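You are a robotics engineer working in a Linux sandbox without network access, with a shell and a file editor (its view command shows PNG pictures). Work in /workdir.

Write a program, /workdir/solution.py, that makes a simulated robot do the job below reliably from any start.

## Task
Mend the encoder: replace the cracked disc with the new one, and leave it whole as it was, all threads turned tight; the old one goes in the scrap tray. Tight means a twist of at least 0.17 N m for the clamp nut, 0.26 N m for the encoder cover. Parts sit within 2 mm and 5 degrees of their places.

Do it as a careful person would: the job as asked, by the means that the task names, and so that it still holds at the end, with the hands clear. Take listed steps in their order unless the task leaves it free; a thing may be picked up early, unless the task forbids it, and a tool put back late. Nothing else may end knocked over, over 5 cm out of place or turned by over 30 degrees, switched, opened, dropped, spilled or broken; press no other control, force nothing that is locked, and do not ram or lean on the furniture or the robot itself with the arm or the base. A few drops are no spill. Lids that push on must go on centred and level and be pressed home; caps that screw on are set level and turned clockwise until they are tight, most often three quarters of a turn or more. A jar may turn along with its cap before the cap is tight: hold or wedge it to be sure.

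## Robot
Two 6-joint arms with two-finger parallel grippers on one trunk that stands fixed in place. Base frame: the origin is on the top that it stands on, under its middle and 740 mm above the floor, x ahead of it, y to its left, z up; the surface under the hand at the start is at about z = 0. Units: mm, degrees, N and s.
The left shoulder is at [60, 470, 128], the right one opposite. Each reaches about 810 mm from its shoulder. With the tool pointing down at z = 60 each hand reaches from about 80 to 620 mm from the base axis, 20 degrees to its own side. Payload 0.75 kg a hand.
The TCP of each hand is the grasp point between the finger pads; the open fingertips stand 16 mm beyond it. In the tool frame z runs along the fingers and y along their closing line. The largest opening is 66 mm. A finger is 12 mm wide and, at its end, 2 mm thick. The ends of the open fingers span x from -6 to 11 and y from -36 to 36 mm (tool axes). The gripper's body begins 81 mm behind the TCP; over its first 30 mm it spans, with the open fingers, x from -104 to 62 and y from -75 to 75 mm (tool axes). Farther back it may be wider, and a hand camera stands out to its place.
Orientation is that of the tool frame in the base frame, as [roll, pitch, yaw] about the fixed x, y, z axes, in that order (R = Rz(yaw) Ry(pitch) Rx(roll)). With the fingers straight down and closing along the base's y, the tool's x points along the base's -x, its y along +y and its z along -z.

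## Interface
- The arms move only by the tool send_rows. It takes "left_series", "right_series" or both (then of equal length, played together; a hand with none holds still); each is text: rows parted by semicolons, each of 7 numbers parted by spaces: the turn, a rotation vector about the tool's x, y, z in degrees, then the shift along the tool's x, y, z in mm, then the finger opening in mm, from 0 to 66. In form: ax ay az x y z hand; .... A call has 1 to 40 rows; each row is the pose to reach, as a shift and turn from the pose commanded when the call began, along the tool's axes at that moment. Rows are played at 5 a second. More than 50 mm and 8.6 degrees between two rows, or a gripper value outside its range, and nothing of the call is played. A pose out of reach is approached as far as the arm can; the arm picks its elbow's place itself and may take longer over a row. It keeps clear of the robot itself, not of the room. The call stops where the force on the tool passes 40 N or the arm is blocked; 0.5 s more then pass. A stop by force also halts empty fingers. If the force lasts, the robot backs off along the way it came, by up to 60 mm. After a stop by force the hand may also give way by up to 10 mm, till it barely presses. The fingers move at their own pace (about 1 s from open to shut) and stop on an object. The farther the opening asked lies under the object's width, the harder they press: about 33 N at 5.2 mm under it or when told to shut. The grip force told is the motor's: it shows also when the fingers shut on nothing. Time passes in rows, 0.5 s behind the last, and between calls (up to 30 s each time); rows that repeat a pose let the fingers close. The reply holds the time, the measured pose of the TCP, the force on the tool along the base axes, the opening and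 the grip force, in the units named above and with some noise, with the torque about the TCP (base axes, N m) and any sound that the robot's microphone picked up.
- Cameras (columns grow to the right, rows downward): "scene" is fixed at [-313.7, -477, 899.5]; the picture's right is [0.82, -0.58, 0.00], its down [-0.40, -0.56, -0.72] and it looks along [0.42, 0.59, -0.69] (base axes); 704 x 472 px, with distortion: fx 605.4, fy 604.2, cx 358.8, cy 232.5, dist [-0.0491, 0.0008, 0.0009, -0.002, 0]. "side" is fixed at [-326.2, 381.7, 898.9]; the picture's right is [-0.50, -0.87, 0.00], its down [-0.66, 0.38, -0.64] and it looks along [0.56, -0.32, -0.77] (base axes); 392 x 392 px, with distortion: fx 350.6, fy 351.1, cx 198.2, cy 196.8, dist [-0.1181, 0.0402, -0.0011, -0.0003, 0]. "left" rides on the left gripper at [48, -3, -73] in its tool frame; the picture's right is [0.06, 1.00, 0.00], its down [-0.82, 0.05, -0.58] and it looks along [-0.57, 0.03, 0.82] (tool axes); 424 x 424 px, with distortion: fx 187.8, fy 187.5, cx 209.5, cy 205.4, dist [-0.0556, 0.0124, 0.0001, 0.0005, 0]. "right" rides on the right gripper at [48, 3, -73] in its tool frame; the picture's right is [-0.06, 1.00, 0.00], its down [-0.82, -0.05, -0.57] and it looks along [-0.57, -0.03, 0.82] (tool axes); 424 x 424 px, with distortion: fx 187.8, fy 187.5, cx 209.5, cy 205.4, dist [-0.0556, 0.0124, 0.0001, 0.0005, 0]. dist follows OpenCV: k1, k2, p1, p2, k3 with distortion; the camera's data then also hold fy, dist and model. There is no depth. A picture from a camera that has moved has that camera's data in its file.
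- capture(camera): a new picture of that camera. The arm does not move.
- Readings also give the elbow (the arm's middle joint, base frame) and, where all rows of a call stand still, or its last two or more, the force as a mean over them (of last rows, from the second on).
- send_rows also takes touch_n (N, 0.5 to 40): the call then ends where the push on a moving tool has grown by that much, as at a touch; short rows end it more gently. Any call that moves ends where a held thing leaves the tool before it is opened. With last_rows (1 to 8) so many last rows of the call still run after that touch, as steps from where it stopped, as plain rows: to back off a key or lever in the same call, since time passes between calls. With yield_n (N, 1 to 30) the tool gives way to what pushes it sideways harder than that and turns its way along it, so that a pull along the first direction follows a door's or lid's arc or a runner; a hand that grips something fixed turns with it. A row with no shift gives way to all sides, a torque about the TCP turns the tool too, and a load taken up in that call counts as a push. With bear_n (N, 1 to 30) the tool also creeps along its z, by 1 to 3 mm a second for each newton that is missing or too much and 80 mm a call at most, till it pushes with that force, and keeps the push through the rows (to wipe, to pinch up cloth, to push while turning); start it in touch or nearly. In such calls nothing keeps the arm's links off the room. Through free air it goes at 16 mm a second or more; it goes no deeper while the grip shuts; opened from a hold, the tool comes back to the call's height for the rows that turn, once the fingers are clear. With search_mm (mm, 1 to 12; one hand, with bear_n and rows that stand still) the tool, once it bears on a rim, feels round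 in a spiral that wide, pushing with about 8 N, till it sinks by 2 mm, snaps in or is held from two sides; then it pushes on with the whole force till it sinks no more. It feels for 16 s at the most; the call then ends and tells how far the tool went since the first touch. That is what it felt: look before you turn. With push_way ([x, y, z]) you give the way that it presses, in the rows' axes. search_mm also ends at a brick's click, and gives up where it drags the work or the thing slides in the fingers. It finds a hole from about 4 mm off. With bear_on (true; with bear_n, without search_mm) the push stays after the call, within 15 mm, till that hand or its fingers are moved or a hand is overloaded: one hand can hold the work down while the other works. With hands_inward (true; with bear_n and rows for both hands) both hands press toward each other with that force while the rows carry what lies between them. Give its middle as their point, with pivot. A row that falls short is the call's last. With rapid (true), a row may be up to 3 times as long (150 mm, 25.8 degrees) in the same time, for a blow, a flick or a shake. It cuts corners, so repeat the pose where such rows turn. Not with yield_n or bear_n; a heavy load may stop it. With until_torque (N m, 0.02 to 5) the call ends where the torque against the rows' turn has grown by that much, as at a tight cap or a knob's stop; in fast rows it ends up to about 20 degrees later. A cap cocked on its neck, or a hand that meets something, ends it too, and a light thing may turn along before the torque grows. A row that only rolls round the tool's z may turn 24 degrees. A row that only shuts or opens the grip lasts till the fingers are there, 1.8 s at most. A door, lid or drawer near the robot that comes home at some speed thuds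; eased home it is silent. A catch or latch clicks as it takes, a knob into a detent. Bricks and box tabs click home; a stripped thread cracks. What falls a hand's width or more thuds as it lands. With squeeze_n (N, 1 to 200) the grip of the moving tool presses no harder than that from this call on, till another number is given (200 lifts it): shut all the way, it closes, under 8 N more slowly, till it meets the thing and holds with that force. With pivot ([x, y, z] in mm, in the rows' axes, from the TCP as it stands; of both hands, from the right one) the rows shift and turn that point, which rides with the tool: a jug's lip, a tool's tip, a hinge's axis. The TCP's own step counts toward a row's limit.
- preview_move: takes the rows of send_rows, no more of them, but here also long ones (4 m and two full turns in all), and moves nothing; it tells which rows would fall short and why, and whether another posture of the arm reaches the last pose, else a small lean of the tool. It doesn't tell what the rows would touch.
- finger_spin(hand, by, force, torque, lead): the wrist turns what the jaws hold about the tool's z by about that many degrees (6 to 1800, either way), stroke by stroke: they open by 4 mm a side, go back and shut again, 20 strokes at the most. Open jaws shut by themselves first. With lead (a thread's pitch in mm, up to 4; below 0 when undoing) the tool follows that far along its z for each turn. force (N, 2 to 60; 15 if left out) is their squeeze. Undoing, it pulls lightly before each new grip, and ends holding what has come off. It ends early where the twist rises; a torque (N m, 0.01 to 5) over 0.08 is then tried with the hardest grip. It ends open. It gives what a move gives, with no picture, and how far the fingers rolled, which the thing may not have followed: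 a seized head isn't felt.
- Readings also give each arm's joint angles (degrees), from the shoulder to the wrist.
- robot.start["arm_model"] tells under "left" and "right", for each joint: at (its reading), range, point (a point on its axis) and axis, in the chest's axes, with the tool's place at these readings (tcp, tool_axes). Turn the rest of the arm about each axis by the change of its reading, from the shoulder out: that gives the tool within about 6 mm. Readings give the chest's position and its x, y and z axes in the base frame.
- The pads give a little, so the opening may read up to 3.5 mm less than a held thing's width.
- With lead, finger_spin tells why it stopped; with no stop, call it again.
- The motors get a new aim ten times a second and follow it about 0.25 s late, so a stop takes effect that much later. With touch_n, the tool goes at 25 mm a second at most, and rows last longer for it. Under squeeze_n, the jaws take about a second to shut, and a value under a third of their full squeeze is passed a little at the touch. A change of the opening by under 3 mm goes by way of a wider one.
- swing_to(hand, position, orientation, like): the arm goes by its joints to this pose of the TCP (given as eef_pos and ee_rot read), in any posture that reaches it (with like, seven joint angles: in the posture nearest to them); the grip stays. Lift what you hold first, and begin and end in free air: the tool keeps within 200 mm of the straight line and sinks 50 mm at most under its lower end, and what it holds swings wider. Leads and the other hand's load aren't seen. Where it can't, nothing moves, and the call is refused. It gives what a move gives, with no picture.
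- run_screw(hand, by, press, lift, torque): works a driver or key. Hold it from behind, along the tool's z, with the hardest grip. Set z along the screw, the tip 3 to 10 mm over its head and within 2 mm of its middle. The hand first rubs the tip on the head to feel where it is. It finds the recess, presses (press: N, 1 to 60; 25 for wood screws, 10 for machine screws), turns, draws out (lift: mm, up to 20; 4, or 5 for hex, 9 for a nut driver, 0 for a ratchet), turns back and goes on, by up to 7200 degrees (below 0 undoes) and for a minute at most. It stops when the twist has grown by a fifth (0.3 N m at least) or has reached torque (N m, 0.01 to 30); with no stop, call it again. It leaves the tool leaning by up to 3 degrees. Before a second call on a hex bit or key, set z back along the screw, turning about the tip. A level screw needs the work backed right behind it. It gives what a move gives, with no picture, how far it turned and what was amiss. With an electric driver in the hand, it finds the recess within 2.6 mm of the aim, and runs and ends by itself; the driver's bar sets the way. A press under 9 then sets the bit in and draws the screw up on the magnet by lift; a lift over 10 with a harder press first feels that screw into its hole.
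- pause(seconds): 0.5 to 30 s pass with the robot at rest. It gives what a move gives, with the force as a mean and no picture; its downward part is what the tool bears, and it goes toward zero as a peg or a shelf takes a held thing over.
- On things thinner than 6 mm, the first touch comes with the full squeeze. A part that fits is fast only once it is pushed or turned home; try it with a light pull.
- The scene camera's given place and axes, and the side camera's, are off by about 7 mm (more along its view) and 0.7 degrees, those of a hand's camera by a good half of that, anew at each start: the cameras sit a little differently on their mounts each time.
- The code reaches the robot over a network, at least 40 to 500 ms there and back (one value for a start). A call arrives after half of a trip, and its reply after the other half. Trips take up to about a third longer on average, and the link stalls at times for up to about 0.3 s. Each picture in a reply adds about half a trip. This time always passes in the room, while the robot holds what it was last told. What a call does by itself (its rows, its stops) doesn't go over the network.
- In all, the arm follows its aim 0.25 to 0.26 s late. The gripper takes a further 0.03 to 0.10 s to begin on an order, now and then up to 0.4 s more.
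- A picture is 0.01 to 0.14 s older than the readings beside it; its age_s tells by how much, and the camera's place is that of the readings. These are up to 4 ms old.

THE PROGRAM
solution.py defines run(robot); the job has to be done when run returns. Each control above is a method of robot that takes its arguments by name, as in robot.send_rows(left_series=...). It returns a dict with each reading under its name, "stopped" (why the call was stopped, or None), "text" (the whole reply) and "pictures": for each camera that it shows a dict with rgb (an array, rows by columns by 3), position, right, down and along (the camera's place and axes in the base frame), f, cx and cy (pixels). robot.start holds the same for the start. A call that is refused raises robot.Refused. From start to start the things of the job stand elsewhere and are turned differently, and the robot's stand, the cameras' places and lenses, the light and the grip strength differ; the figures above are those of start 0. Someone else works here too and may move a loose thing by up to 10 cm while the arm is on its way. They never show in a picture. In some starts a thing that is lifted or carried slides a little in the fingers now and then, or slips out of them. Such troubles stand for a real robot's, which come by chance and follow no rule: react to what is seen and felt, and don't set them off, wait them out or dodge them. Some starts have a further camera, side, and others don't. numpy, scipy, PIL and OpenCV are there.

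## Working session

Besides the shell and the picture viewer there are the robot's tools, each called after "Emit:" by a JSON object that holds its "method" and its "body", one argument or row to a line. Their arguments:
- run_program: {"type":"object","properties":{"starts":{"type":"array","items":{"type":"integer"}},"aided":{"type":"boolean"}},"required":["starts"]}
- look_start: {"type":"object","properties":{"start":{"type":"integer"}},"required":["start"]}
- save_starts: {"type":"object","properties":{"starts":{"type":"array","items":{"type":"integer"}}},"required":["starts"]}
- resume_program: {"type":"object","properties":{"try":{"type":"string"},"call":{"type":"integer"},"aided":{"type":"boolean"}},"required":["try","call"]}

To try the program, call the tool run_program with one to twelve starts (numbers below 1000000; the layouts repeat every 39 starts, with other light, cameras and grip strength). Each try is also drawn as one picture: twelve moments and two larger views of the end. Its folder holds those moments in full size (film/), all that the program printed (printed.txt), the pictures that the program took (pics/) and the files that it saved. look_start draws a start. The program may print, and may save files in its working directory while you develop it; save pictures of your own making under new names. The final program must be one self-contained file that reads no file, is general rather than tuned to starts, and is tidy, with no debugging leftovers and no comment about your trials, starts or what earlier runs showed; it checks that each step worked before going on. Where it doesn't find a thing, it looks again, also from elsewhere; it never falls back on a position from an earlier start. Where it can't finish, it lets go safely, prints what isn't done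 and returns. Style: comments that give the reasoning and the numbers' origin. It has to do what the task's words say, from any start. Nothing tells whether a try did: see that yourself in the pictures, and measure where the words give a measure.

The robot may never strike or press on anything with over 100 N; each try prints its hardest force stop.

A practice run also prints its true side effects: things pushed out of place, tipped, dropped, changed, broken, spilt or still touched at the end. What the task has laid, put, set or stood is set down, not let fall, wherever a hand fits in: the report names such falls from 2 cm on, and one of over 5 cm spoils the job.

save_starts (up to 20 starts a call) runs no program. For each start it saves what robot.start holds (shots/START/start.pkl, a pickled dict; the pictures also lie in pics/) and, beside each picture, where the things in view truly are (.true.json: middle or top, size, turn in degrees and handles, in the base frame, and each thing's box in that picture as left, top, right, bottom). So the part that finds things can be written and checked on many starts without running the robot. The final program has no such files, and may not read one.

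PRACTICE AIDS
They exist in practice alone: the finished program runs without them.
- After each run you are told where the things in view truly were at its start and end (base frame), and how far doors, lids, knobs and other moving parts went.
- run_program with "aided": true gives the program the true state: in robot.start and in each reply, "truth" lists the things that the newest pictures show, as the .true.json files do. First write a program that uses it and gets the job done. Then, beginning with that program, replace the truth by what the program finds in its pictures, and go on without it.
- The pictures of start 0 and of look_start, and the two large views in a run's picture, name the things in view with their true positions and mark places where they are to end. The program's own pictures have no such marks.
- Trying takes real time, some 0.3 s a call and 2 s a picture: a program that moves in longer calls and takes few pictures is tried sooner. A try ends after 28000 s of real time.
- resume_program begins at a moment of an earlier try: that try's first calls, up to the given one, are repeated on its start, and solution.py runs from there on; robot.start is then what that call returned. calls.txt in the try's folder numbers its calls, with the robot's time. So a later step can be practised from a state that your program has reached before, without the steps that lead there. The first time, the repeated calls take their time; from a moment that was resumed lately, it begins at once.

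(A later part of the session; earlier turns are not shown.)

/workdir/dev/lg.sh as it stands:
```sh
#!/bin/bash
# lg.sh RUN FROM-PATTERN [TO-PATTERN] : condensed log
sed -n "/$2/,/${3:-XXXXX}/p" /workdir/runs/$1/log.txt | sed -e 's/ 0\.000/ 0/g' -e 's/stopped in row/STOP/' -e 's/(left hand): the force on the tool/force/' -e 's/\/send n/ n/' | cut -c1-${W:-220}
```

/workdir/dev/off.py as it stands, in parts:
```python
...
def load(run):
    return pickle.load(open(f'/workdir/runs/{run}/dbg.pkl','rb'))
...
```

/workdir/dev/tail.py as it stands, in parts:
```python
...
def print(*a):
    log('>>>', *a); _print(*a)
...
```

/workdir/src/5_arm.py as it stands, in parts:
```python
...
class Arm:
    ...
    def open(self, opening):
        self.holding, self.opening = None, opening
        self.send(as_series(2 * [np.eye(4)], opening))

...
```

Emit:
{"method": "run_program", "body": {
  "starts": [1,3,4,6,7,8,9,10],
  "aided": true
}}

```text
start 1: the program ran to its end; ended at 704 s after 401 calls; force stops 0; side effects: none; picture: runs/023_start1/film.png
truly, at the start (base frame, mm): new disc middle [222.0, 56.0, 13.0], turned -78.0 degrees; encoder cover middle [175.0, 140.0, 82.0], turned -90.0 degrees; encoder scrap top [215.0, -90.0, 4.0], turned -90.0 degrees; leaflet middle [439.0, 228.0, 133.0], turned -98.0 degrees; disc carrier middle [145.0, 340.0, 11.0], turned -90.0 degrees; card tray left back ear middle [234.0, -558.0, 2.0], turned to 0.0 degrees (shut 90.0, open 0.0); card tray left inner wall middle [145.0, -488.0, 2.0], turned to 0.0 degrees (shut 90.0, open 0.0); leaflet middle [474.0, -680.0, 133.0], turned -90.0 degrees; card tray left wall top middle [145.0, -520.0, 2.0], turned to 0.0 degrees (shut 90.0, open 0.0); card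 tray left outer wall middle [145.0, -552.0, 2.0], turned to 0.0 degrees (shut 90.0, open 0.0); card tray back wall middle [236.0, -680.0, 2.0], turned to 0.0 degrees (shut 90.0, open 0.0); card tray middle [145.0, -680.0, 2.0], turned -90.0 degrees; blue impeller middle [50.0, -320.0, 23.0], turned -79.0 degrees; red impeller middle [320.0, -770.0, 23.0], turned -90.0 degrees; scrap tray middle [215.0, -90.0, 12.0], turned -90.0 degrees
truly, at the end (base frame, mm): new disc middle [175.0, 140.0, 76.0], turned -112.0 degrees; clamp nut middle [175.0, 140.0, 93.0], turned 129.0 degrees; encoder cover middle [16.0, 261.0, 34.0], turned 172.0 degrees; cracked disc middle [214.0, -79.0, 12.0], turned -90.0 degrees; encoder scrap top [215.0, -90.0, 4.0], turned -90.0 degrees; disc carrier middle [145.0, 340.0, 11.0], turned -90.0 degrees; leaflet middle [439.0, 228.0, 133.0], turned -98.0 degrees; card tray left back ear middle [234.0, -558.0, 2.0], turned to 0.0 degrees (shut 90.0, open 0.0); card tray left inner wall middle [145.0, -488.0, 2.0], turned to 0.0 degrees (shut 90.0, open 0.0); leaflet middle [474.0, -680.0, 133.0], turned -90.0 degrees; card tray left wall top middle [145.0, -520.0, 2.0], turned to 0.0 degrees (shut 90.0, open 0.0); card tray left outer wall middle [145.0, -552.0, 2.0], turned to 0.0 degrees (shut 90.0, open 0.0); card tray back wall middle [236.0, -680.0, 2.0], turned to 0.0 degrees (shut 90.0, open 0.0); card tray middle [145.0, -680.0, 2.0], turned -90.0 degrees; blue impeller middle [50.0, -320.0, 23.0], turned -79.0 degrees; red impeller middle [320.0, -770.0, 23.0], turned -90.0 degrees
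truly, parts that move: card tray left back ear turns from 90 (shut) to 0 (open) degrees: 0 at the start, 0 to 0 on the way, 0 at the end; card tray left inner wall turns from 90 (shut) to 0 (open) degrees: 0 at the start, 0 to 0 on the way, 0 at the end; card tray left wall top turns from 90 (shut) to 0 (open) degrees: 0 at the start, 0 to 0 on the way, 0 at the end; card tray left outer wall turns from 90 (shut) to 0 (open) degrees: 0 at the start, 0 to 0 on the way, 0 at the end; card tray back wall turns from 90 (shut) to 0 (open) degrees: 0 at the start, 0 to 0 on the way, 0 at the end
The clamp nut is turned to 0.33 N m.
Mishap: the cover doesn't line up with the encoder.
Mishap: the cover doesn't line up with the encoder.
Mishap: something lies where the cover was to go.
Mishap: the cover doesn't line up with the encoder.
Mishap: something lies where the cover was to go.
Mishap: the cover doesn't line up with the encoder.
Mishap: the cover slipped out of the fingers.
Mishap: the cover is not to be seen.
Not done: screw on the cover.
calls 401 pics 99 time 704.0 cpu 20

start 3: the program ran to its end; ended at 74 s after 57 calls; force stops 0; side effects: none; picture: runs/023_start3/film.png
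truly, at the start (base frame, mm): new disc middle [271.0, 126.0, 8.0], turned 97.0 degrees; encoder cover middle [175.0, 140.0, 82.0], turned -90.0 degrees; encoder scrap top [215.0, -90.0, 4.0], turned -90.0 degrees; leaflet middle [445.0, 139.0, 133.0], turned -85.0 degrees; scrap tray middle [215.0, -90.0, 12.0], turned -90.0 degrees; disc carrier middle [145.0, 340.0, 11.0], turned -90.0 degrees
truly, at the end (base frame, mm): new disc middle [271.0, 126.0, 8.0], turned 97.0 degrees; encoder cover middle [175.0, 140.0, 82.0], turned -90.0 degrees; encoder scrap top [215.0, -90.0, 4.0], turned -90.0 degrees; scrap tray middle [215.0, -90.0, 12.0], turned -90.0 degrees; disc carrier middle [145.0, 340.0, 11.0], turned -90.0 degrees; leaflet middle [445.0, 139.0, 133.0], turned -85.0 degrees
Mishap: the right arm doesn't get out of the way.
Mishap: the right arm doesn't get out of the way.
Mishap: the right arm doesn't get out of the way.
Mishap: the right arm doesn't get out of the way.
Mishap: the right arm doesn't get out of the way.
Mishap: the right arm doesn't get out of the way.
Mishap: the right arm doesn't get out of the way.
Mishap: the right arm doesn't get out of the way.
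Not done: find the things, take off the cover, take off the clamp nut, scrap the old disc, fit the new disc, screw on the clamp nut, screw on the cover.
calls 57 pics 0 time 73.8 cpu 0

start 4: the program ran to its end; ended at 1052 s after 563 calls; force stops 0; side effects: none; picture: runs/023_start4/film.png
truly, at the start (base frame, mm): new disc middle [189.0, 416.0, 8.0], turned -88.0 degrees; encoder cover middle [175.0, 140.0, 82.0], turned -90.0 degrees; encoder scrap top [215.0, -90.0, 4.0], turned -90.0 degrees; card tray left back ear middle [234.0, -558.0, 2.0], turned to 0.0 degrees (shut 90.0, open 0.0); card tray left inner wall middle [145.0, -488.0, 2.0], turned to 0.0 degrees (shut 90.0, open 0.0); disc carrier middle [145.0, 340.0, 11.0], turned -90.0 degrees; leaflet middle [474.0, -680.0, 133.0], turned -90.0 degrees; card tray left wall top middle [145.0, -520.0, 2.0], turned to 0.0 degrees (shut 90.0, open 0.0); card tray left outer wall middle [145.0, -552.0, 2.0], turned to 0.0 degrees (shut 90.0, open 0.0); card tray back wall middle [236.0, -680.0, 2.0], turned to 0.0 degrees (shut 90.0, open 0.0); card tray middle [145.0, -680.0, 2.0], turned -90.0 degrees; leaflet middle [431.0, 12.0, 133.0], turned -102.0 degrees; blue impeller middle [50.0, -320.0, 23.0], turned -79.0 degrees; red impeller middle [320.0, -770.0, 23.0], turned -90.0 degrees
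truly, at the end (base frame, mm): new disc middle [175.0, 140.0, 76.0], turned -136.0 degrees; clamp nut middle [287.0, 125.0, 13.0], turned -55.0 degrees; encoder cover middle [28.0, 168.0, 28.0], turned -150.0 degrees; cracked disc middle [215.0, -77.0, 12.0], turned -93.0 degrees; encoder scrap top [215.0, -90.0, 4.0], turned -90.0 degrees; disc carrier middle [145.0, 340.0, 11.0], turned -90.0 degrees; card tray left back ear middle [234.0, -558.0, 2.0], turned to 0.0 degrees (shut 90.0, open 0.0); card tray left inner wall middle [145.0, -488.0, 2.0], turned to 0.0 degrees (shut 90.0, open 0.0); leaflet middle [474.0, -680.0, 133.0], turned -90.0 degrees; card tray left wall top middle [145.0, -520.0, 2.0], turned to 0.0 degrees (shut 90.0, open 0.0); card tray left outer wall middle [145.0, -552.0, 2.0], turned to 0.0 degrees (shut 90.0, open 0.0); card tray back wall middle [236.0, -680.0, 2.0], turned to 0.0 degrees (shut 90.0, open 0.0); card tray middle [145.0, -680.0, 2.0], turned -90.0 degrees; blue impeller middle [50.0, -320.0, 23.0], turned -79.0 degrees; red impeller middle [320.0, -770.0, 23.0], turned -90.0 degrees
truly, parts that move: card tray left back ear turns from 90 (shut) to 0 (open) degrees: 0 at the start, 0 to 0 on the way, 0 at the end; card tray left inner wall turns from 90 (shut) to 0 (open) degrees: 0 at the start, 0 to 0 on the way, 0 at the end; card tray left wall top turns from 90 (shut) to 0 (open) degrees: 0 at the start, 0 to 0 on the way, 0 at the end; card tray left outer wall turns from 90 (shut) to 0 (open) degrees: 0 at the start, 0 to 0 on the way, 0 at the end; card tray back wall turns from 90 (shut) to 0 (open) degrees: 0 at the start, 0 to 0 on the way, 0 at the end
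Mishap: the clamp nut slipped out of the fingers.
Mishap: the clamp nut is not to be seen.
Mishap: the clamp nut is not to be seen.
Mishap: the clamp nut is not to be seen.
Mishap: the clamp nut is not to be seen.
Mishap: the clamp nut is not to be seen.
Mishap: the clamp nut is not to be seen.
Mishap: the clamp nut is not to be seen.
Not done: screw on the clamp nut, screw on the cover.
calls 563 pics 200 time 1052.2 cpu 32

start 6: the program ran to its end; ended at 243 s after 122 calls; force stops 0; side effects: none; picture: runs/023_start6/film.png
truly, at the start (base frame, mm): new disc middle [190.0, 371.0, 17.0], turned 167.0 degrees; encoder cover middle [175.0, 140.0, 82.0], turned -90.0 degrees; encoder scrap top [215.0, -90.0, 4.0], turned -90.0 degrees; card tray left back ear middle [234.0, -558.0, 2.0], turned to 0.0 degrees (shut 90.0, open 0.0); disc carrier middle [217.0, 393.0, 11.0], turned -64.0 degrees; card tray left inner wall middle [145.0, -488.0, 2.0], turned to 0.0 degrees (shut 90.0, open 0.0); leaflet middle [474.0, -680.0, 133.0], turned -90.0 degrees; card tray left wall top middle [145.0, -520.0, 2.0], turned to 0.0 degrees (shut 90.0, open 0.0); card tray left outer wall middle [145.0, -552.0, 2.0], turned to 0.0 degrees (shut 90.0, open 0.0); card tray back wall middle [236.0, -680.0, 2.0], turned to 0.0 degrees (shut 90.0, open 0.0); card tray middle [145.0, -680.0, 2.0], turned -90.0 degrees; blue impeller middle [50.0, -320.0, 23.0], turned -79.0 degrees; red impeller middle [320.0, -770.0, 23.0], turned -90.0 degrees; leaflet middle [401.0, 87.0, 133.0], turned -95.0 degrees
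truly, at the end (base frame, mm): new disc middle [190.0, 371.0, 17.0], turned 167.0 degrees; clamp nut middle [175.0, 140.0, 93.0], turned -90.0 degrees; encoder cover middle [490.0, 205.0, 30.0], turned 102.0 degrees; cracked disc middle [175.0, 140.0, 76.0], turned -90.0 degrees; encoder scrap top [214.0, -91.0, 4.0], turned -91.0 degrees; disc carrier middle [217.0, 393.0, 11.0], turned -64.0 degrees; card tray left back ear middle [234.0, -558.0, 2.0], turned to 0.0 degrees (shut 90.0, open 0.0); card tray left inner wall middle [145.0, -488.0, 2.0], turned to 0.0 degrees (shut 90.0, open 0.0); leaflet middle [474.0, -680.0, 133.0], turned -90.0 degrees; card tray left wall top middle [145.0, -520.0, 2.0], turned to 0.0 degrees (shut 90.0, open 0.0); card tray left outer wall middle [145.0, -552.0, 2.0], turned to 0.0 degrees (shut 90.0, open 0.0); card tray back wall middle [236.0, -680.0, 2.0], turned to 0.0 degrees (shut 90.0, open 0.0); card tray middle [145.0, -680.0, 2.0], turned -90.0 degrees; blue impeller middle [50.0, -320.0, 23.0], turned -79.0 degrees; red impeller middle [320.0, -770.0, 23.0], turned -90.0 degrees
truly, parts that move: card tray left back ear turns from 90 (shut) to 0 (open) degrees: 0 at the start, 0 to 0 on the way, 0 at the end; card tray left inner wall turns from 90 (shut) to 0 (open) degrees: 0 at the start, 0 to 0 on the way, 0 at the end; card tray left wall top turns from 90 (shut) to 0 (open) degrees: 0 at the start, 0 to 0 on the way, 0 at the end; card tray left outer wall turns from 90 (shut) to 0 (open) degrees: 0 at the start, 0 to 0 on the way, 0 at the end; card tray back wall turns from 90 (shut) to 0 (open) degrees: 0 at the start, 0 to 0 on the way, 0 at the end
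Mishap: something lies where the cover was to go.
Mishap: something lies where the cover was to go.
Mishap: something lies where the cover was to go.
Mishap: something lies where the cover was to go.
Mishap: something lies where the cover was to go.
Mishap: something lies where the cover was to go.
Mishap: something lies where the cover was to go.
Mishap: the cover slipped out of the fingers.
Not done: take off the cover, take off the clamp nut, scrap the old disc, fit the new disc, screw on the clamp nut, screw on the cover.
calls 122 pics 22 time 242.9 cpu 8

start 7: the program ran to its end; ended at 696 s after 404 calls; force stops 0; side effects: none; picture: runs/023_start7/film.png
truly, at the start (base frame, mm): new disc middle [232.0, 418.0, 8.0], turned -12.0 degrees; encoder cover middle [175.0, 190.0, 82.0], turned -90.0 degrees; encoder scrap top [215.0, -40.0, 4.0], turned -90.0 degrees; leaflet middle [430.0, 284.0, 133.0], turned -84.0 degrees; card tray left back ear middle [234.0, -508.0, 2.0], turned to 0.0 degrees (shut 90.0, open 0.0); leaflet middle [474.0, -630.0, 133.0], turned -90.0 degrees; card tray left wall top middle [145.0, -470.0, 2.0], turned to 0.0 degrees (shut 90.0, open 0.0); card tray left inner wall middle [145.0, -438.0, 2.0], turned to 0.0 degrees (shut 90.0, open 0.0); card tray left outer wall middle [145.0, -502.0, 2.0], turned to 0.0 degrees (shut 90.0, open 0.0); card tray back wall middle [236.0, -630.0, 2.0], turned to 0.0 degrees (shut 90.0, open 0.0); disc carrier middle [145.0, 390.0, 11.0], turned -90.0 degrees; card tray middle [145.0, -630.0, 2.0], turned -90.0 degrees; red impeller middle [320.0, -720.0, 23.0], turned -90.0 degrees; card tray right back ear middle [234.0, -752.0, 2.0], turned to 0.0 degrees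 (shut 90.0, open 0.0); card tray front wall middle [54.0, -630.0, 2.0], turned to 0.0 degrees (shut 90.0, open 0.0); blue impeller middle [50.0, -270.0, 23.0], turned -79.0 degrees
truly, at the end (base frame, mm): new disc middle [175.0, 190.0, 76.0], turned -64.0 degrees; encoder cover middle [175.0, 190.0, 82.0], turned 70.0 degrees; cracked disc middle [217.0, -32.0, 12.0], turned -97.0 degrees; encoder scrap top [215.0, -40.0, 4.0], turned -90.0 degrees; disc carrier middle [145.0, 390.0, 11.0], turned -90.0 degrees; card tray left back ear middle [234.0, -508.0, 2.0], turned to 0.0 degrees (shut 90.0, open 0.0); leaflet middle [474.0, -630.0, 133.0], turned -90.0 degrees; leaflet middle [430.0, 284.0, 133.0], turned -84.0 degrees; card tray left wall top middle [145.0, -470.0, 2.0], turned to 0.0 degrees (shut 90.0, open 0.0); card tray left inner wall middle [145.0, -438.0, 2.0], turned to 0.0 degrees (shut 90.0, open 0.0); card tray left outer wall middle [145.0, -502.0, 2.0], turned to 0.0 degrees (shut 90.0, open 0.0); card tray back wall middle [236.0, -630.0, 2.0], turned to 0.0 degrees (shut 90.0, open 0.0); card tray middle [145.0, -630.0, 2.0], turned -90.0 degrees; red impeller middle [320.0, -720.0, 23.0], turned -90.0 degrees; card tray right back ear middle [234.0, -752.0, 2.0], turned to 0.0 degrees (shut 90.0, open 0.0); card tray front wall middle [54.0, -630.0, 2.0], turned to 0.0 degrees (shut 90.0, open 0.0)
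truly, parts that move: card tray left back ear turns from 90 (shut) to 0 (open) degrees: 0 at the start, 0 to 0 on the way, 0 at the end; card tray left wall top turns from 90 (shut) to 0 (open) degrees: 0 at the start, 0 to 0 on the way, 0 at the end; card tray left inner wall turns from 90 (shut) to 0 (open) degrees: 0 at the start, 0 to 0 on the way, 0 at the end; card tray left outer wall turns from 90 (shut) to 0 (open) degrees: 0 at the start, 0 to 0 on the way, 0 at the end; card tray back wall turns from 90 (shut) to 0 (open) degrees: 0 at the start, 0 to 0 on the way, 0 at the end; card tray right back ear turns from 90 (shut) to 0 (open) degrees: 0 at the start, 0 to 0 on the way, 0 at the end; card tray front wall turns from 90 (shut) to 0 (open) degrees: 0 at the start, 0 to 0 on the way, 0 at the end
The clamp nut is turned to 0.33 N m.
Mishap: the cover is no longer where it was.
The cover is turned to 0.43 N m.
Done.
calls 404 pics 83 time 695.5 cpu 15

start 8: the program ran to its end; ended at 653 s after 394 calls; force stops 0; side effects: none; picture: runs/023_start8/film.png
truly, at the start (base frame, mm): new disc middle [59.0, 242.0, 8.0], turned -97.0 degrees; encoder cover middle [125.0, 140.0, 82.0], turned -90.0 degrees; encoder scrap top [165.0, -90.0, 4.0], turned -90.0 degrees; leaflet middle [299.0, 249.0, 133.0], turned -90.0 degrees; leaflet middle [424.0, -680.0, 133.0], turned -90.0 degrees; card tray left back ear middle [184.0, -558.0, 2.0], turned to 0.0 degrees (shut 90.0, open 0.0); card tray left outer wall middle [95.0, -552.0, 2.0], turned to 0.0 degrees (shut 90.0, open 0.0); card tray back wall middle [186.0, -680.0, 2.0], turned to 0.0 degrees (shut 90.0, open 0.0); disc carrier middle [95.0, 340.0, 11.0], turned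 -90.0 degrees; red impeller middle [270.0, -770.0, 23.0], turned -90.0 degrees; card tray middle [95.0, -680.0, 2.0], turned -90.0 degrees; card tray left front ear middle [6.0, -558.0, 2.0], turned to 0.0 degrees (shut 90.0, open 0.0)
truly, at the end (base frame, mm): new disc middle [125.0, 140.0, 76.0], turned -87.0 degrees; encoder cover middle [125.0, 140.0, 82.0], turned 29.0 degrees; cracked disc middle [168.0, -78.0, 12.0], turned -120.0 degrees; encoder scrap top [165.0, -90.0, 4.0], turned -90.0 degrees; leaflet middle [299.0, 249.0, 133.0], turned -90.0 degrees; disc carrier middle [95.0, 340.0, 11.0], turned -90.0 degrees; leaflet middle [424.0, -680.0, 133.0], turned -90.0 degrees; card tray left back ear middle [184.0, -558.0, 2.0], turned to 0.0 degrees (shut 90.0, open 0.0); card tray left outer wall middle [95.0, -552.0, 2.0], turned to 0.0 degrees (shut 90.0, open 0.0); card tray back wall middle [186.0, -680.0, 2.0], turned to 0.0 degrees (shut 90.0, open 0.0); red impeller middle [270.0, -770.0, 23.0], turned -90.0 degrees; card tray middle [95.0, -680.0, 2.0], turned -90.0 degrees; card tray left front ear middle [6.0, -558.0, 2.0], turned to 0.0 degrees (shut 90.0, open 0.0)
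truly, parts that move: card tray left back ear turns from 90 (shut) to 0 (open) degrees: 0 at the start, 0 to 0 on the way, 0 at the end; card tray left outer wall turns from 90 (shut) to 0 (open) degrees: 0 at the start, 0 to 0 on the way, 0 at the end; card tray back wall turns from 90 (shut) to 0 (open) degrees: 0 at the start, 0 to 0 on the way, 0 at the end; card tray left front ear turns from 90 (shut) to 0 (open) degrees: 0 at the start, 0 to 0 on the way, 0 at the end
The clamp nut is turned to 0.26 N m.
The cover is turned to 0.46 N m.
Done.
calls 394 pics 80 time 652.8 cpu 15

start 9: the program ran to its end; ended at 910 s after 517 calls; force stops 0; side effects: none; picture: runs/023_start9/film.png
truly, at the start (base frame, mm): new disc middle [-6.0, 344.0, 8.0], turned 3.0 degrees; encoder cover middle [175.0, 140.0, 82.0], turned -90.0 degrees; encoder scrap top [215.0, -90.0, 4.0], turned -90.0 degrees; leaflet middle [417.0, 233.0, 133.0], turned -102.0 degrees; card tray left back ear middle [234.0, -558.0, 2.0], turned to 0.0 degrees (shut 90.0, open 0.0); card tray left inner wall middle [145.0, -488.0, 2.0], turned to 0.0 degrees (shut 90.0, open 0.0); leaflet middle [474.0, -680.0, 133.0], turned -90.0 degrees; card tray left wall top middle [145.0, -520.0, 2.0], turned to 0.0 degrees (shut 90.0, open 0.0); card tray left outer wall middle [145.0, -552.0, 2.0], turned to 0.0 degrees (shut 90.0, open 0.0); card tray back wall middle [236.0, -680.0, 2.0], turned to 0.0 degrees (shut 90.0, open 0.0); disc carrier middle [69.0, 358.0, 11.0], turned -58.0 degrees; card tray middle [145.0, -680.0, 2.0], turned -90.0 degrees; blue impeller middle [50.0, -320.0, 23.0], turned -79.0 degrees; red impeller middle [320.0, -770.0, 23.0], turned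 -90.0 degrees
truly, at the end (base frame, mm): new disc middle [175.0, 140.0, 76.0], turned 48.0 degrees; encoder cover middle [175.0, 140.0, 82.0], turned 28.0 degrees; cracked disc middle [212.0, -83.0, 12.0], turned -117.0 degrees; encoder scrap top [215.0, -91.0, 4.0], turned -90.0 degrees; disc carrier middle [69.0, 358.0, 11.0], turned -58.0 degrees; leaflet middle [417.0, 233.0, 133.0], turned -102.0 degrees; card tray left back ear middle [234.0, -558.0, 2.0], turned to 0.0 degrees (shut 90.0, open 0.0); card tray left inner wall middle [145.0, -488.0, 2.0], turned to 0.0 degrees (shut 90.0, open 0.0); leaflet middle [474.0, -680.0, 133.0], turned -90.0 degrees; card tray left wall top middle [145.0, -520.0, 2.0], turned to 0.0 degrees (shut 90.0, open 0.0); card tray left outer wall middle [145.0, -552.0, 2.0], turned to 0.0 degrees (shut 90.0, open 0.0); card tray back wall middle [236.0, -680.0, 2.0], turned to 0.0 degrees (shut 90.0, open 0.0); card tray middle [145.0, -680.0, 2.0], turned -90.0 degrees; blue impeller middle [50.0, -320.0, 23.0], turned -79.0 degrees; red impeller middle [320.0, -770.0, 23.0], turned -90.0 degrees
truly, parts that move: card tray left back ear turns from 90 (shut) to 0 (open) degrees: 0 at the start, 0 to 0 on the way, 0 at the end; card tray left inner wall turns from 90 (shut) to 0 (open) degrees: 0 at the start, 0 to 0 on the way, 0 at the end; card tray left wall top turns from 90 (shut) to 0 (open) degrees: 0 at the start, 0 to 0 on the way, 0 at the end; card tray left outer wall turns from 90 (shut) to 0 (open) degrees: 0 at the start, 0 to 0 on the way, 0 at the end; card tray back wall turns from 90 (shut) to 0 (open) degrees: 0 at the start, 0 to 0 on the way, 0 at the end
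Mishap: something lies where the old disc was to go.
Mishap: the old disc isn't in the tray.
Mishap: the old disc isn't in the tray.
Mishap: the fingers met something on their way to the old disc.
Mishap: the old disc isn't in the tray.
The clamp nut is turned to 0.37 N m.
The cover is turned to 0.43 N m.
Done.
calls 517 pics 109 time 910.0 cpu 21

start 10: the program ran to its end; ended at 387 s after 241 calls; force stops 0; side effects: none; picture: runs/023_start10/film.png
truly, at the start (base frame, mm): new disc middle [40.0, 339.0, 14.0], turned 69.0 degrees; encoder cover middle [175.0, 140.0, 82.0], turned -90.0 degrees; encoder scrap top [215.0, -90.0, 4.0], turned -90.0 degrees; card tray left back ear middle [234.0, -558.0, 2.0], turned to 0.0 degrees (shut 90.0, open 0.0); card tray left inner wall middle [145.0, -488.0, 2.0], turned to 0.0 degrees (shut 90.0, open 0.0); leaflet middle [474.0, -680.0, 133.0], turned -90.0 degrees; card tray left wall top middle [145.0, -520.0, 2.0], turned to 0.0 degrees (shut 90.0, open 0.0); card tray left outer wall middle [145.0, -552.0, 2.0], turned to 0.0 degrees (shut 90.0, open 0.0); card tray back wall middle [236.0, -680.0, 2.0], turned to 0.0 degrees (shut 90.0, open 0.0); card tray middle [145.0, -680.0, 2.0], turned -90.0 degrees; disc carrier middle [38.0, 287.0, 11.0], turned -87.0 degrees; blue impeller middle [50.0, -320.0, 23.0], turned -79.0 degrees; red impeller middle [320.0, -770.0, 23.0], turned -90.0 degrees; leaflet middle [418.0, 55.0, 133.0], turned -90.0 degrees
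truly, at the end (base frame, mm): new disc middle [40.0, 339.0, 14.0], turned 69.0 degrees; clamp nut middle [51.0, 139.0, 10.0], turned -12.0 degrees; encoder cover middle [205.0, 289.0, 28.0], turned -109.0 degrees; cracked disc middle [212.0, -80.0, 12.0], turned -90.0 degrees; encoder scrap top [215.0, -91.0, 4.0], turned -90.0 degrees; disc carrier middle [38.0, 287.0, 11.0], turned -87.0 degrees; card tray left back ear middle [234.0, -558.0, 2.0], turned to 0.0 degrees (shut 90.0, open 0.0); card tray left inner wall middle [145.0, -488.0, 2.0], turned to 0.0 degrees (shut 90.0, open 0.0); leaflet middle [474.0, -680.0, 133.0], turned -90.0 degrees; card tray left wall top middle [145.0, -520.0, 2.0], turned to 0.0 degrees (shut 90.0, open 0.0); card tray left outer wall middle [145.0, -552.0, 2.0], turned to 0.0 degrees (shut 90.0, open 0.0); card tray back wall middle [236.0, -680.0, 2.0], turned to 0.0 degrees (shut 90.0, open 0.0); card tray middle [145.0, -680.0, 2.0], turned -90.0 degrees; leaflet middle [418.0, 55.0, 133.0], turned -90.0 degrees; blue impeller middle [50.0, -320.0, 23.0], turned -79.0 degrees; red impeller middle [320.0, -770.0, 23.0], turned -90.0 degrees
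truly, parts that move: card tray left back ear turns from 90 (shut) to 0 (open) degrees: 0 at the start, 0 to 0 on the way, 0 at the end; card tray left inner wall turns from 90 (shut) to 0 (open) degrees: 0 at the start, 0 to 0 on the way, 0 at the end; card tray left wall top turns from 90 (shut) to 0 (open) degrees: 0 at the start, 0 to 0 on the way, 0 at the end; card tray left outer wall turns from 90 (shut) to 0 (open) degrees: 0 at the start, 0 to 0 on the way, 0 at the end; card tray back wall turns from 90 (shut) to 0 (open) degrees: 0 at the start, 0 to 0 on the way, 0 at the end
Mishap: the old disc isn't in the tray.
Mishap: the fingers met something on their way to the old disc.
Mishap: the hand can't get at the new disc.
Mishap: the hand can't get at the new disc.
Mishap: the hand can't get at the new disc.
Mishap: the hand can't get at the new disc.
Mishap: the hand can't get at the new disc.
Mishap: the hand can't get at the new disc.
Mishap: the hand can't get at the new disc.
Mishap: the hand can't get at the new disc.
Not done: fit the new disc, screw on the clamp nut, screw on the cover.
calls 241 pics 55 time 386.6 cpu 13
```

```bash
cd /workdir && W=175 dev/lg.sh 023_start6 '=== lift cover' 'Mishap' | grep -v "move miss" | head -32; echo; W=175 dev/lg.sh 023_start1 '=== fetch cover (call 2' 'Mishap' | grep -v "move miss\|fit_lying\|see_encoder" | grep -A22 "=== lift cover" | head -30
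```

```text
=== lift cover (call 47)
   truth encoder cover [175.0, 140.0, 87.0] tilt 0 yaw 29.0
c48 t99.6 lift/go n5 [-0.031 -0.074 -0.094 -0.494 0.268 -13.981 0]  [180.9, 147.2, 127.4] q6 150.5 F [0.5, -1.7, 0.7] Mz -0.03 w 46.1 33.2  
   truth encoder cover [175.0, 140.0, 129.0] tilt 0 yaw 29.0
c49 t101.5 move/go n5 [0.114 0.192 -0.301 -0.731 0.476 -43.489 0]  [180.9, 147.1, 169.0] q6 150.6 F [-0.1, -0.2, -3.9] Mz -0.04 w 46.1 32.1  
      in hand p15 cover False [ 0.   0.  48.5] [-0.  0.  0.] 0.11 0.12 0.26 0.13 0.23 0.30 0.03 0.03 0.04
=== set_down cover [ 36.   166.    -0.82] 0 (call 51)
   truth encoder cover [177.0, 138.0, 131.0] tilt 1 yaw -121.0
c52 t105.3 travel/roll n8 [0 0 150.541 0 0 -0.000 0.0]  [181.8, 146.9, 171.1] q6 1.2 F [1.2, -2.0, -2.5] Mz 0.05 w 46.1 32.9  
   truth encoder cover [30.0, 169.0, 129.0] tilt 1 yaw -148.0
c53 t108.2 move/go n10 [-1.134 0.895 27.100 85.125 -123.872 7.081 0]  [39.7, 178.3, 168.6] q6 -0.5 F [1.2, -3.8, -1.1] Mz 0.02 w 46.1 32.8  
   truth encoder cover [28.0, 169.0, 51.0] tilt 1 yaw -148.0
c54 t110.3 move/go n6 [0.591 1.040 -0.624 -2.303 -3.330 81.960 0]  [38.2, 179.1, 90.9] q6 -0.3 F [0.2, 0.3, 1.0] Mz -0.06 w 46.1 32.5  
   truth cracked disc [175.0, 140.0, 76.0] tilt 0 yaw -90.0
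      in hand p16 cover False [ 0.   0.  48.5] [-0.  0.  0.] 0.10 0.03 0.09 0.11 0.23 0.30 0.03 0.04 0.03
   truth encoder cover [27.0, 170.0, 28.0] tilt 0 yaw -148.0
c56 t114.3 lower/go n25 [0.461 0.273 -0.979 -1.829 1.170 60.582 0] {'touch_n': 8} [37.6, 179.9, 67.8] q6 -0.2 F [-0.1, -0.5, -1.5] Mz 0.01 w 46.1 32.9 STOP 12 force changed by
   truth encoder cover [27.0, 169.0, 28.0] tilt 0 yaw -148.0
c57 t115.8 lower/go n16 [0.191 0.019 -0.249 -3.284 -0.497 35.276 0] {'touch_n': 8} [37.6, 179.2, 67.7] q6 -0.2 F [-0.5, -0.3, -1.2] Mz 0.07 w 46.1 32.6 STOP 3 force changed by
>>> Mishap: something lies where the cover was to go.

=== lift cover (call 48)
   truth encoder cover [174.0, 142.0, 103.0] tilt 1 yaw 22.0
c49 t89.7 lift/go n5 [-0.042 -0.154 -0.096 -0.533 0.208 -13.466 0]  [171.9, 140.5, 121.8] q6 151.6 F [-0.5, 0.7, -5.2] Mz 0.01 w 47.0 32.9  
   truth encoder cover [174.0, 141.0, 154.0] tilt 1 yaw 22.0
c50 t91.4 move/go n5 [0.120 0.203 -0.448 -0.237 0.293 -49.788 0]  [171.8, 139.0, 172.4] q6 151.6 F [-0.7, -0.7, -4.2] Mz -0.07 w 47.0 32.3  
      in hand p15 cover True [-1.13  0.18 49.12] [-0.1  -0.92  0.  ] 0.15 0.40 0.65 0.76 0.80 0.79 0.62 0.15 0.09
=== set_down cover [ 26.   172.    -3.05] 0 (call 52)
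   truth encoder cover [175.0, 140.0, 156.0] tilt 0 yaw -125.0
c53 t94.5 travel/roll n8 [0 0 148.759 0 0 -0.000 0.0]  [172.6, 138.6, 174.8] q6 4.1 F [0.3, -1.9, -1.6] Mz 0.08 w 47.0 33.0  
   truth encoder cover [31.0, 172.0, 155.0] tilt 1 yaw -152.0
c54 t97.2 move/go n10 [-0.278 0.626 27.295 88.191 -123.144 3.645 0]  [27.4, 170.7, 172.8] q6 2.8 F [-0.6, -5.1, -0.2] Mz 0.11 w 47.0 33.1  
   truth encoder cover [28.0, 170.0, 77.0] tilt 0 yaw -153.0
c55 t99.4 move/go n7 [0.890 1.132 -0.631 0.640 -1.111 84.329 0]  [25.8, 170.5, 94.1] q6 2.4 F [-1.5, -0.2, 1.4] Mz 0.01 w 47.0 32.8  
   truth cracked disc [175.0, 140.0, 76.0] tilt 0 yaw -90.0
      in hand p16 cover True [-1.03  0.06 49.13] [ 0.18 -0.72  0.  ] 0.14 0.39 0.61 0.70 0.83 0.83 0.28 0.19 0.04
   truth encoder cover [27.0, 171.0, 28.0] tilt 0 yaw -153.0
c57 t104.7 lower/go n26 [0.007 0.638 -0.338 1.330 -3.768 64.043 0] {'touch_n': 8} [24.8, 171.3, 45.5] q6 2.7 F [-0.2, -0.3, -1.1] Mz -0.03 w 47.0 32.6 STOP 21 force changed by
   truth encoder cover [27.0, 172.0, 28.0] tilt 0 yaw -152.0
c58 t106.1 lower/go n8 [-0.171 0.030 -0.690 -0.307 3.712 14.277 0] {'touch_n': 8} [25.1, 172.0, 45.8] q6 3.2 F [-0.2, 0.9, -1.6] Mz -0.05 w 47.0 33.1 STOP 4 force changed by a
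c59 t107.5 let_go/open n2 [0.000 0 0 0 0 0 63.400]  [25.4, 172.3, 45.8] q6 3.2 F [0.3, 0.4, 0.0] Mz -0.04 w 62.9 0.1  
c60 t109.6 let_go/go n7 [0.201 -1.645 0.354 -4.637 -0.487 -54.692 63.400]  [24.1, 171.4, 92.8] q6 3.2 F [0.6, -0.3, -2.9] Mz -0.02 w 62.9 0.0  
=== fetch clamp nut (call 61)
=== unscrew clamp nut (call 61)
--
=== lift cover (call 307)
   truth encoder cover [27.0, 174.0, 29.0] tilt 0 yaw -149.0
c308 t551.0 lift/go n7 [0.196 -1.385 0.147 -6.344 -0.638 -32.412 0]  [25.3, 173.8, 66.6] q6 3.2 F [-0.3, 0.3, -0.5] Mz 0.0 w 46.1 33.0  
   truth encoder cover [27.0, 176.0, 131.0] tilt 0 yaw -149.0
c309 t553.3 move/go n8 [0.132 0.007 0.019 -1.151 -0.301 -103.758 0]  [24.1, 174.6, 168.2] q6 3.2 F [-1.2, -0.2, -4.4] Mz 0.02 w 46.1 32.2  
      in hand p67 cover False [ 0.   0.  48.5] [-0.  0.  0.] 0.07 0.09 0.14 0.14 0.21 0.24 0.06 0.03 0.08
```

```bash
cd /workdir && grep -n "slipped" -B14 runs/023_start4/log.txt | sed -e 's/ 0\.000/ 0/g' | cut -c1-190 | grep -v "move miss" | tail -14; grep -n "slipped" -A8 runs/023_start4/log.txt | grep truth; echo; grep -h "in hand" runs/023_start{4,7,8,9,10}/log.txt | awk '{print $3,$4,$5,$6,$7,$8,$9,$10,$11,$12,$13,$14}' | cut -c1-70 | awk 'NR%3==0' | head -40; echo; W=250 dev/lg.sh 023_start3 '=== get_ready' 'Mishap' | head -4;  head -c 900 runs/023_start3/calls.txt | head -3; python - <<'E'
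import pickle
s=pickle.load(open('/workdir/shots/3/start.pkl','rb'))
for k in s:
    if k.startswith('right'): print(k,s[k])
print(s['arm_model']['right']['range'])
E
```

```text
407-   fit p48 fit_lying NUT m=0.24 at [176.64 -35.03  -3.1 ] d [ 0.64  0.97 -0.21] rot [ 0. -0. -0.] tilt 0.0
408-c209 t363.0 move/go/send n8 [-0.768 0.695 -0.115 2.391 2.963 114.620 40.400]  [299.6, 133.3, 67.0] q6 1.1 F [1.4, -0.5, 1.9] Mz -0.03 w 40.7 0.0  
410-   fit p49 fit_lying NUT m=0.75 at [306.89 140.45  -3.14] d [-0.06  0.95 -1.02] rot [-0.21 -0.05 -0.  ] tilt 0.3
411-c211 t368.0 lower/go/send n20 [0.094 0.064 -0.545 3.172 6.956 49.554 40.400] {'touch_n': 8} [298.4, 137.2, 18.3] q6 0.4 F [-0.5, -0.2, 1.9] Mz -0.05 w 40.7 0.0  
412-   fit p50 fit_lying NUT m=0.82 at [307.34 139.79  -3.74] d [ 0.44 -0.67 -0.59] rot [-0.39 -0.41  0.  ] tilt 0.8
413-c213 t369.6 move/go/send n3 [-0.247 -1.582 0.079 -2.307 -3.273 -6.649 40.400]  [298.2, 137.5, 17.5] q6 0.7 F [2.4, -3.3, 1.6] Mz -0.06 w 40.7 0.0  
414-c214 t370.9 move/go/send n3 [-0.176 -0.486 -0.257 -4.841 1.811 -3.151 40.400]  [299.7, 136.8, 19.0] q6 1.3 F [-0.5, 1.6, -1.4] Mz -0.1 w 40.7 0.0  
416-   truth clamp nut [302.0, 135.0, 10.0] tilt 0 yaw -24.0
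417-c215 t372.5 fetch/close_on/send n3 [0.000 0 0 0 0 0 0]  [300.0, 136.6, 19.3] q6 1.3 F [0.2, 1.5, 0.7] Mz 0.01 w 23.7 32.8  
418-=== lift clamp nut (call 215)
419-   truth clamp nut [287.0, 125.0, 13.0] tilt 90 yaw -55.0
420-c216 t375.0 lift/go/send n7 [0.120 -0.188 0.409 -0.350 -1.313 -26.429 0]  [299.9, 135.8, 44.6] q6 1.3 F [-0.9, 1.0, 0.3] Mz 0.03 w 0.0 20.8 stopped in row 7 (left hand): the held thing l
421:>>> Mishap: the clamp nut slipped out of the fingers.

p27 clamp nut True [-1.55 0.11 20.42] [-0.03 0.59 0. ] 0.56
p34 old disc True [ 2.42 0.09 19.07] [0.43 0.33 0. ]
p42 new disc True [ 2.27 0.13 20.55] [-0.66 0.19 0. ]
p45 new disc True [ 2.24 0.13 20.55] [-0.66 0. -0. ]
p16 cover True [ 1.06 0.07 48.3 ] [-0.19 -0.24 0. ]
p32 old disc True [ 2.45 -0.11 19.76] [0.04 0.93 0. ]
p41 new disc True [ 3.16 0.11 22.59] [-0.76 0.09 0. ]
p44 new disc True [ 3.14 0.09 22.67] [-0.4 -0.03 0. ]
p51 clamp nut True [ 1.85 -0.07 18.57] [0.1 4.76 0. ]
p54 clamp nut True [ 1.65 -0.01 18.9 ] [ 0.04 4.88
p72 cover True [ 0.24 -0.01 48.88] [ 0.04 0.29 -0. ]
p75 cover True [ 0.21 0.02 48.91] [0.01 0.24 0. ] 0.16
p15 cover True [ 1.11 0.03 48.13] [ 0.03 -0.69 0. ]
p28 clamp nut True [-0.31 0.04 19.25] [ 0.07 -0.16 0. ]
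p40 new disc True [ 2.32 0.07 21.71] [-0.02 -0.65 0. ]
p43 new disc True [ 3.07 -0.23 21.17] [-0.09 0.27 0. ]
p51 clamp nut True [ 0.74 -0.02 17.11] [0.05 6.4 0. ]
p54 clamp nut True [ 0.68 -0.04 17.17] [ 0.03 6.24 -0.
p70 cover True [-0.63 0.04 46.43] [-0.01 -0.15 0. ] 0.19 0.51
p73 cover True [-0.68 0.06 46.45] [-0.12 -0.27 0. ] 0.17 0.45
p16 cover True [ 1.29 0.33 48.41] [-0.43 -1.29 0. ] 0.14
p32 old disc True [ 1.81 0.02 20.41] [-0.14 0.3 0. ]
p43 old disc True [ 4.83 0.14 19.8 ] [0.07 0.24 0.
p58 old disc True [ 4. 0.14 18.33] [-0.47 0.61 0. ]
p73 new disc True [ 2.82 0.06 20.99] [0.3 0.93 0. ]
p76 new disc True [ 2.85 0.22 20.96] [-0.85 0.45 -0. ]
p83 clamp nut True [-0.55 -0.12 18.18] [-0.07 0.23 0. ] 0.43
p99 cover True [-1.96 0.04 47.27] [ 0.09 -0.41 0. ] 0.17
p102 cover True [-1.99 0.04 47.27] [ 0.08 -0.45 -0. ] 0.18
p16 cover True [-0.56 0.1 48.64] [ 0.05 -0.4 0. ] 0.35
p32 old disc True [ 2.46 0.04 19.39] [ 0.12 1.23 -0.
p45 old disc True [ 3.15 0.1 19.11] [-0.05 0.06 0. ]

=== get_ready (call 0)
   truth new disc [271.0, 126.0, 8.0] tilt 0 yaw 97.0
   truth encoder cover [175.0, 140.0, 82.0] tilt 0 yaw -90.0
   truth scrap tray [215.0, -90.0, 12.0] tilt 0 yaw -90.0
1 1.2 s pause
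2 2.3 s send_rows
3 3.6 s pause
right_eef_pos [287.6, -16.2, 249.3]
right_ee_rot [-179.0, -0.6, -179.5]
right_contact_force [1.3, 2.0, 2.2]
right_moment [-0.06, 0.04, 0.05]
right_gripper_width 66.1
right_gripper_force 0.0
right_joint angles [63.3, 42.4, 0.0, 20.0, 0.1, 118.9, 62.8]
right_elbow [170.9, -250.1, 310.0]
[[-175.0, 175.0], [-104.0, 70.0], [0.0, 0.0], [2.0, 178.0], [-175.0, 175.0], [-105.0, 126.0], [-175.0, 175.0]]
```

```bash
cd /workdir && grep "^c[2-4] " runs/023_start3/log.txt | cut -c1-520; echo; grep -E "tray |Mishap|truth cracked|=== set_down old|see_lying|fit_lying OLD" runs/023_start9/log.txt | cut -c1-150 | sed -n 4,34p; echo; grep -E "preview" runs/023_start10/log.txt | cut -c1-200 | head -5; grep -E "offsets|fit_lying DISC m=0.[5-9]" runs/023_start10/log.txt | cut -c1-300 | head -5
```

```text
c2 t2.3 g/get_ready/park_right_arm n1 []  [376.1, 319.3, 251.4] q6 25.4 F [1.2, -0.3, -0.4] Mz -0.04 w 66.1 0.1  ['right hand out of reach, approached as far as the arm can: row 1 (row 1: joint 5 at its end (1 is at the shoulder); short by 17.0 mm and 0.0 degrees)', "right joints allow a turn about the tool's z of: [110.0, -230.0]"]
c3 t3.6 g/get_ready/park_right_arm n1 [] {'seconds': 0.5} [376.1, 319.3, 251.4] q6 25.4 F [1.1, -0.2, 0.6] Mz 0.0 w 66.1 0.1  
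c4 t4.8 g/get_ready/park_right_arm n1 []  [376.1, 319.3, 251.4] q6 25.4 F [1.3, -0.2, -0.2] Mz -0.06 w 66.1 0.1  ['right hand out of reach, approached as far as the arm can: row 1 (row 1: joint 5 at its end (1 is at the shoulder); short by 18.0 mm and 0.0 degrees)', "right joints allow a turn about the tool's z of: [110.0, -230.0]"]

   truth cracked disc [175.0, 140.0, 76.0] tilt 0 yaw -89.0
   truth cracked disc [175.0, 141.0, 117.0] tilt 0 yaw -89.0
   truth cracked disc [174.0, 142.0, 158.0] tilt 0 yaw -89.0
   truth cracked disc [191.0, -11.0, 190.0] tilt 29 yaw -96.0
   truth cracked disc [195.0, -29.0, 191.0] tilt 30 yaw -96.0
   truth cracked disc [196.0, -29.0, 191.0] tilt 30 yaw -96.0
   tray [220. -82.]
=== set_down old disc [217.52 -73.44   3.63] 0 (call 146)
   truth cracked disc [191.0, -13.0, 190.0] tilt 30 yaw -96.0
   truth cracked disc [195.0, -7.0, 163.0] tilt 1 yaw -92.0
   truth cracked disc [213.0, -74.0, 63.0] tilt 0 yaw -93.0
   truth cracked disc [213.0, -73.0, 54.0] tilt 0 yaw -93.0
   truth cracked disc [211.0, -70.0, 50.0] tilt 1 yaw -93.0
   truth cracked disc [210.0, -70.0, 56.0] tilt 0 yaw -93.0
   truth cracked disc [211.0, -72.0, 57.0] tilt 0 yaw -93.0
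>>> Mishap: something lies where the old disc was to go.
   truth cracked disc [211.0, -72.0, 108.0] tilt 1 yaw -93.0
   truth cracked disc [192.0, -5.0, 158.0] tilt 1 yaw -93.0
   truth cracked disc [196.0, -13.0, 191.0] tilt 30 yaw -96.0
   tray [220. -78.]
=== set_down old disc [218.58 -73.13   3.63] -30 (call 159)
   truth cracked disc [192.0, -4.0, 162.0] tilt 0 yaw -123.0
   truth cracked disc [212.0, -72.0, 57.0] tilt 0 yaw -123.0
   truth cracked disc [213.0, -72.0, 49.0] tilt 1 yaw -122.0
   truth cracked disc [213.0, -71.0, 56.0] tilt 1 yaw -122.0
   truth cracked disc [213.0, -75.0, 12.0] tilt 0 yaw -122.0
   truth cracked disc [209.0, -74.0, 12.0] tilt 0 yaw -121.0
   fit p37 fit_lying OLD m=0.72 at [213.04 -76.41   0.92] d [-6.46  1.19 -2.58] rot [ 1.36  0.21 -0.  ] tilt 1.4
   tray [ 224. -114.]
>>> Mishap: the old disc isn't in the tray.
   fit p40 fit_lying OLD m=0.86 at [213.75 -77.03  -0.34] d [-0.25  0.97  0.02] rot [ 0.3   0.08 -0.  ] tilt 0.3

   fit p9 fit_lying DISC m=0.59 at [ 33.96 336.08   1.95] d [-0.04 -1.92  1.38] rot [-8.08  2.09  0.  ] tilt 8.3
   fit p9 fit_lying DISC m=0.62 at [ 33.48 333.64   2.84] d [-0.52 -2.36  2.26] rot [-6.78 -0.9   0.  ] tilt 6.8
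   offsets [ 0.    0.29 -0.5   2.06  1.31  0.98] stand [167.67 135.47   0.58] leaflet (array([316.  ,  44.  ,   0.58]), np.float64(-1.0)) tray [206. -96.] carrier [ 32. 280.] lying {'new disc': array([ 33.48, 333.64,   2.84])}
   fit p48 fit_lying DISC m=0.67 at [ 32.99 333.     7.4 ] d [-1.01  1.    6.82] rot [-12.41   0.56  -0.01] tilt 12.4
   fit p49 fit_lying DISC m=0.61 at [ 33.19 333.1    7.15] d [-0.81  1.1   6.57] rot [-12.9   -0.11  -0.01] tilt 12.9
```

```bash
cd /workdir && W=260 dev/lg.sh 023_start9 '=== set_down old' 'Mishap' | grep -v "truth" | head -18 | cut -c1-250; grep -n "tray \[" -B3 runs/023_start9/log.txt | grep -c . ; python dev/show.py 023_start9 33 35 38 39 023_start10 33 36 -z 1.0 -c 3 -n
```

```text
=== set_down old disc [217.52 -73.44   3.63] 0 (call 146)
c147 t267.0 move/go n3 [0.002 -0.466 0.032 16.841 0.074 -13.040 0]  [194.5, -5.0, 197.2] q6 -0.1 F [1.3, -6.1, 1.9] Mz -0.01 w 20.9 32.7  
      move miss [-0.24  1.12  1.88] tilt 0.27 within 6.0
c148 t269.9 move/go n11 [-0.693 30.266 -0.970 11.946 6.323 28.415 0]  [200.2, -5.0, 173.1] q6 0.8 F [-2.4, 6.8, -3.4] Mz -0.1 w 20.9 33.3  
      move miss [-2.51  1.88 -3.55] tilt 0.57 within 6.0
c149 t272.5 move/go n9 [0.225 0.027 1.213 -69.658 -7.854 99.482 0]  [218.7, -71.6, 73.2] q6 0.4 F [-2.5, 10.7, -1.6] Mz 0.01 w 20.9 33.1  
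      move miss [-3.25  1.11 -3.94] tilt 0.15 within 6.0
      in hand p34 old disc True [ 2.75  0.07 19.68] [-0.06  0.39  0.  ] 0.33 0.34 0.41 0.54 0.59 0.66 0.36 0.42 0.26
c151 t274.4 move/go n3 [-0.307 -0.013 0.256 2.496 -0.433 4.772 0]  [218.3, -71.5, 64.0] q6 0.4 F [2.1, -7.3, 0.7] Mz 0.01 w 20.9 33.3  
c152 t275.7 move/go n3 [0.240 0.104 -0.027 2.815 -0.937 -4.468 0]  [216.5, -68.1, 60.3] q6 0.4 F [3.6, -10.4, -0.2] Mz 0.0 w 20.9 32.6  
c153 t277.0 move/go n3 [0.209 -1.044 -0.814 -2.335 5.157 -9.874 0]  [216.0, -68.0, 66.3] q6 0.4 F [-0.1, 0.5, -3.3] Mz -0.05 w 20.9 32.7  
      move miss [ 1.8  -0.41  2.26] tilt 0.54 within 3
c154 t278.2 lower/go n24 [-0.010 1.280 -0.384 2.651 0.453 72.812 0] {'touch_n': 8} [216.4, -69.7, 66.9] q6 0.4 F [0.1, -2.7, 1.0] Mz 0.03 w 20.9 33.7 STOP 1 force changed by as much as was asked; the commanded pose now lies on the row's line, as far 
>>> Mishap: something lies where the old disc was to go.
=== set_down old disc [218.58 -73.13   3.63] -30 (call 159)
c160 t289.8 move/go n17 [8.120 29.344 29.026 16.131 -0.154 27.276 0]  [195.8, -1.7, 172.5] q6 -29.9 F [-2.3, 7.5, -2.3] Mz 0.1 w 20.9 32.9  
      move miss [ 1.   -1.97 -2.96] tilt 0.29 within 6.0
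c161 t292.3 move/go n9 [-0.125 0.286 -0.633 -61.604 37.073 103.157 0]  [216.8, -70.7, 67.8] q6 -29.8 F [-3.5, 10.6, -2.3] Mz -0.06 w 20.9 32.7  
59
```

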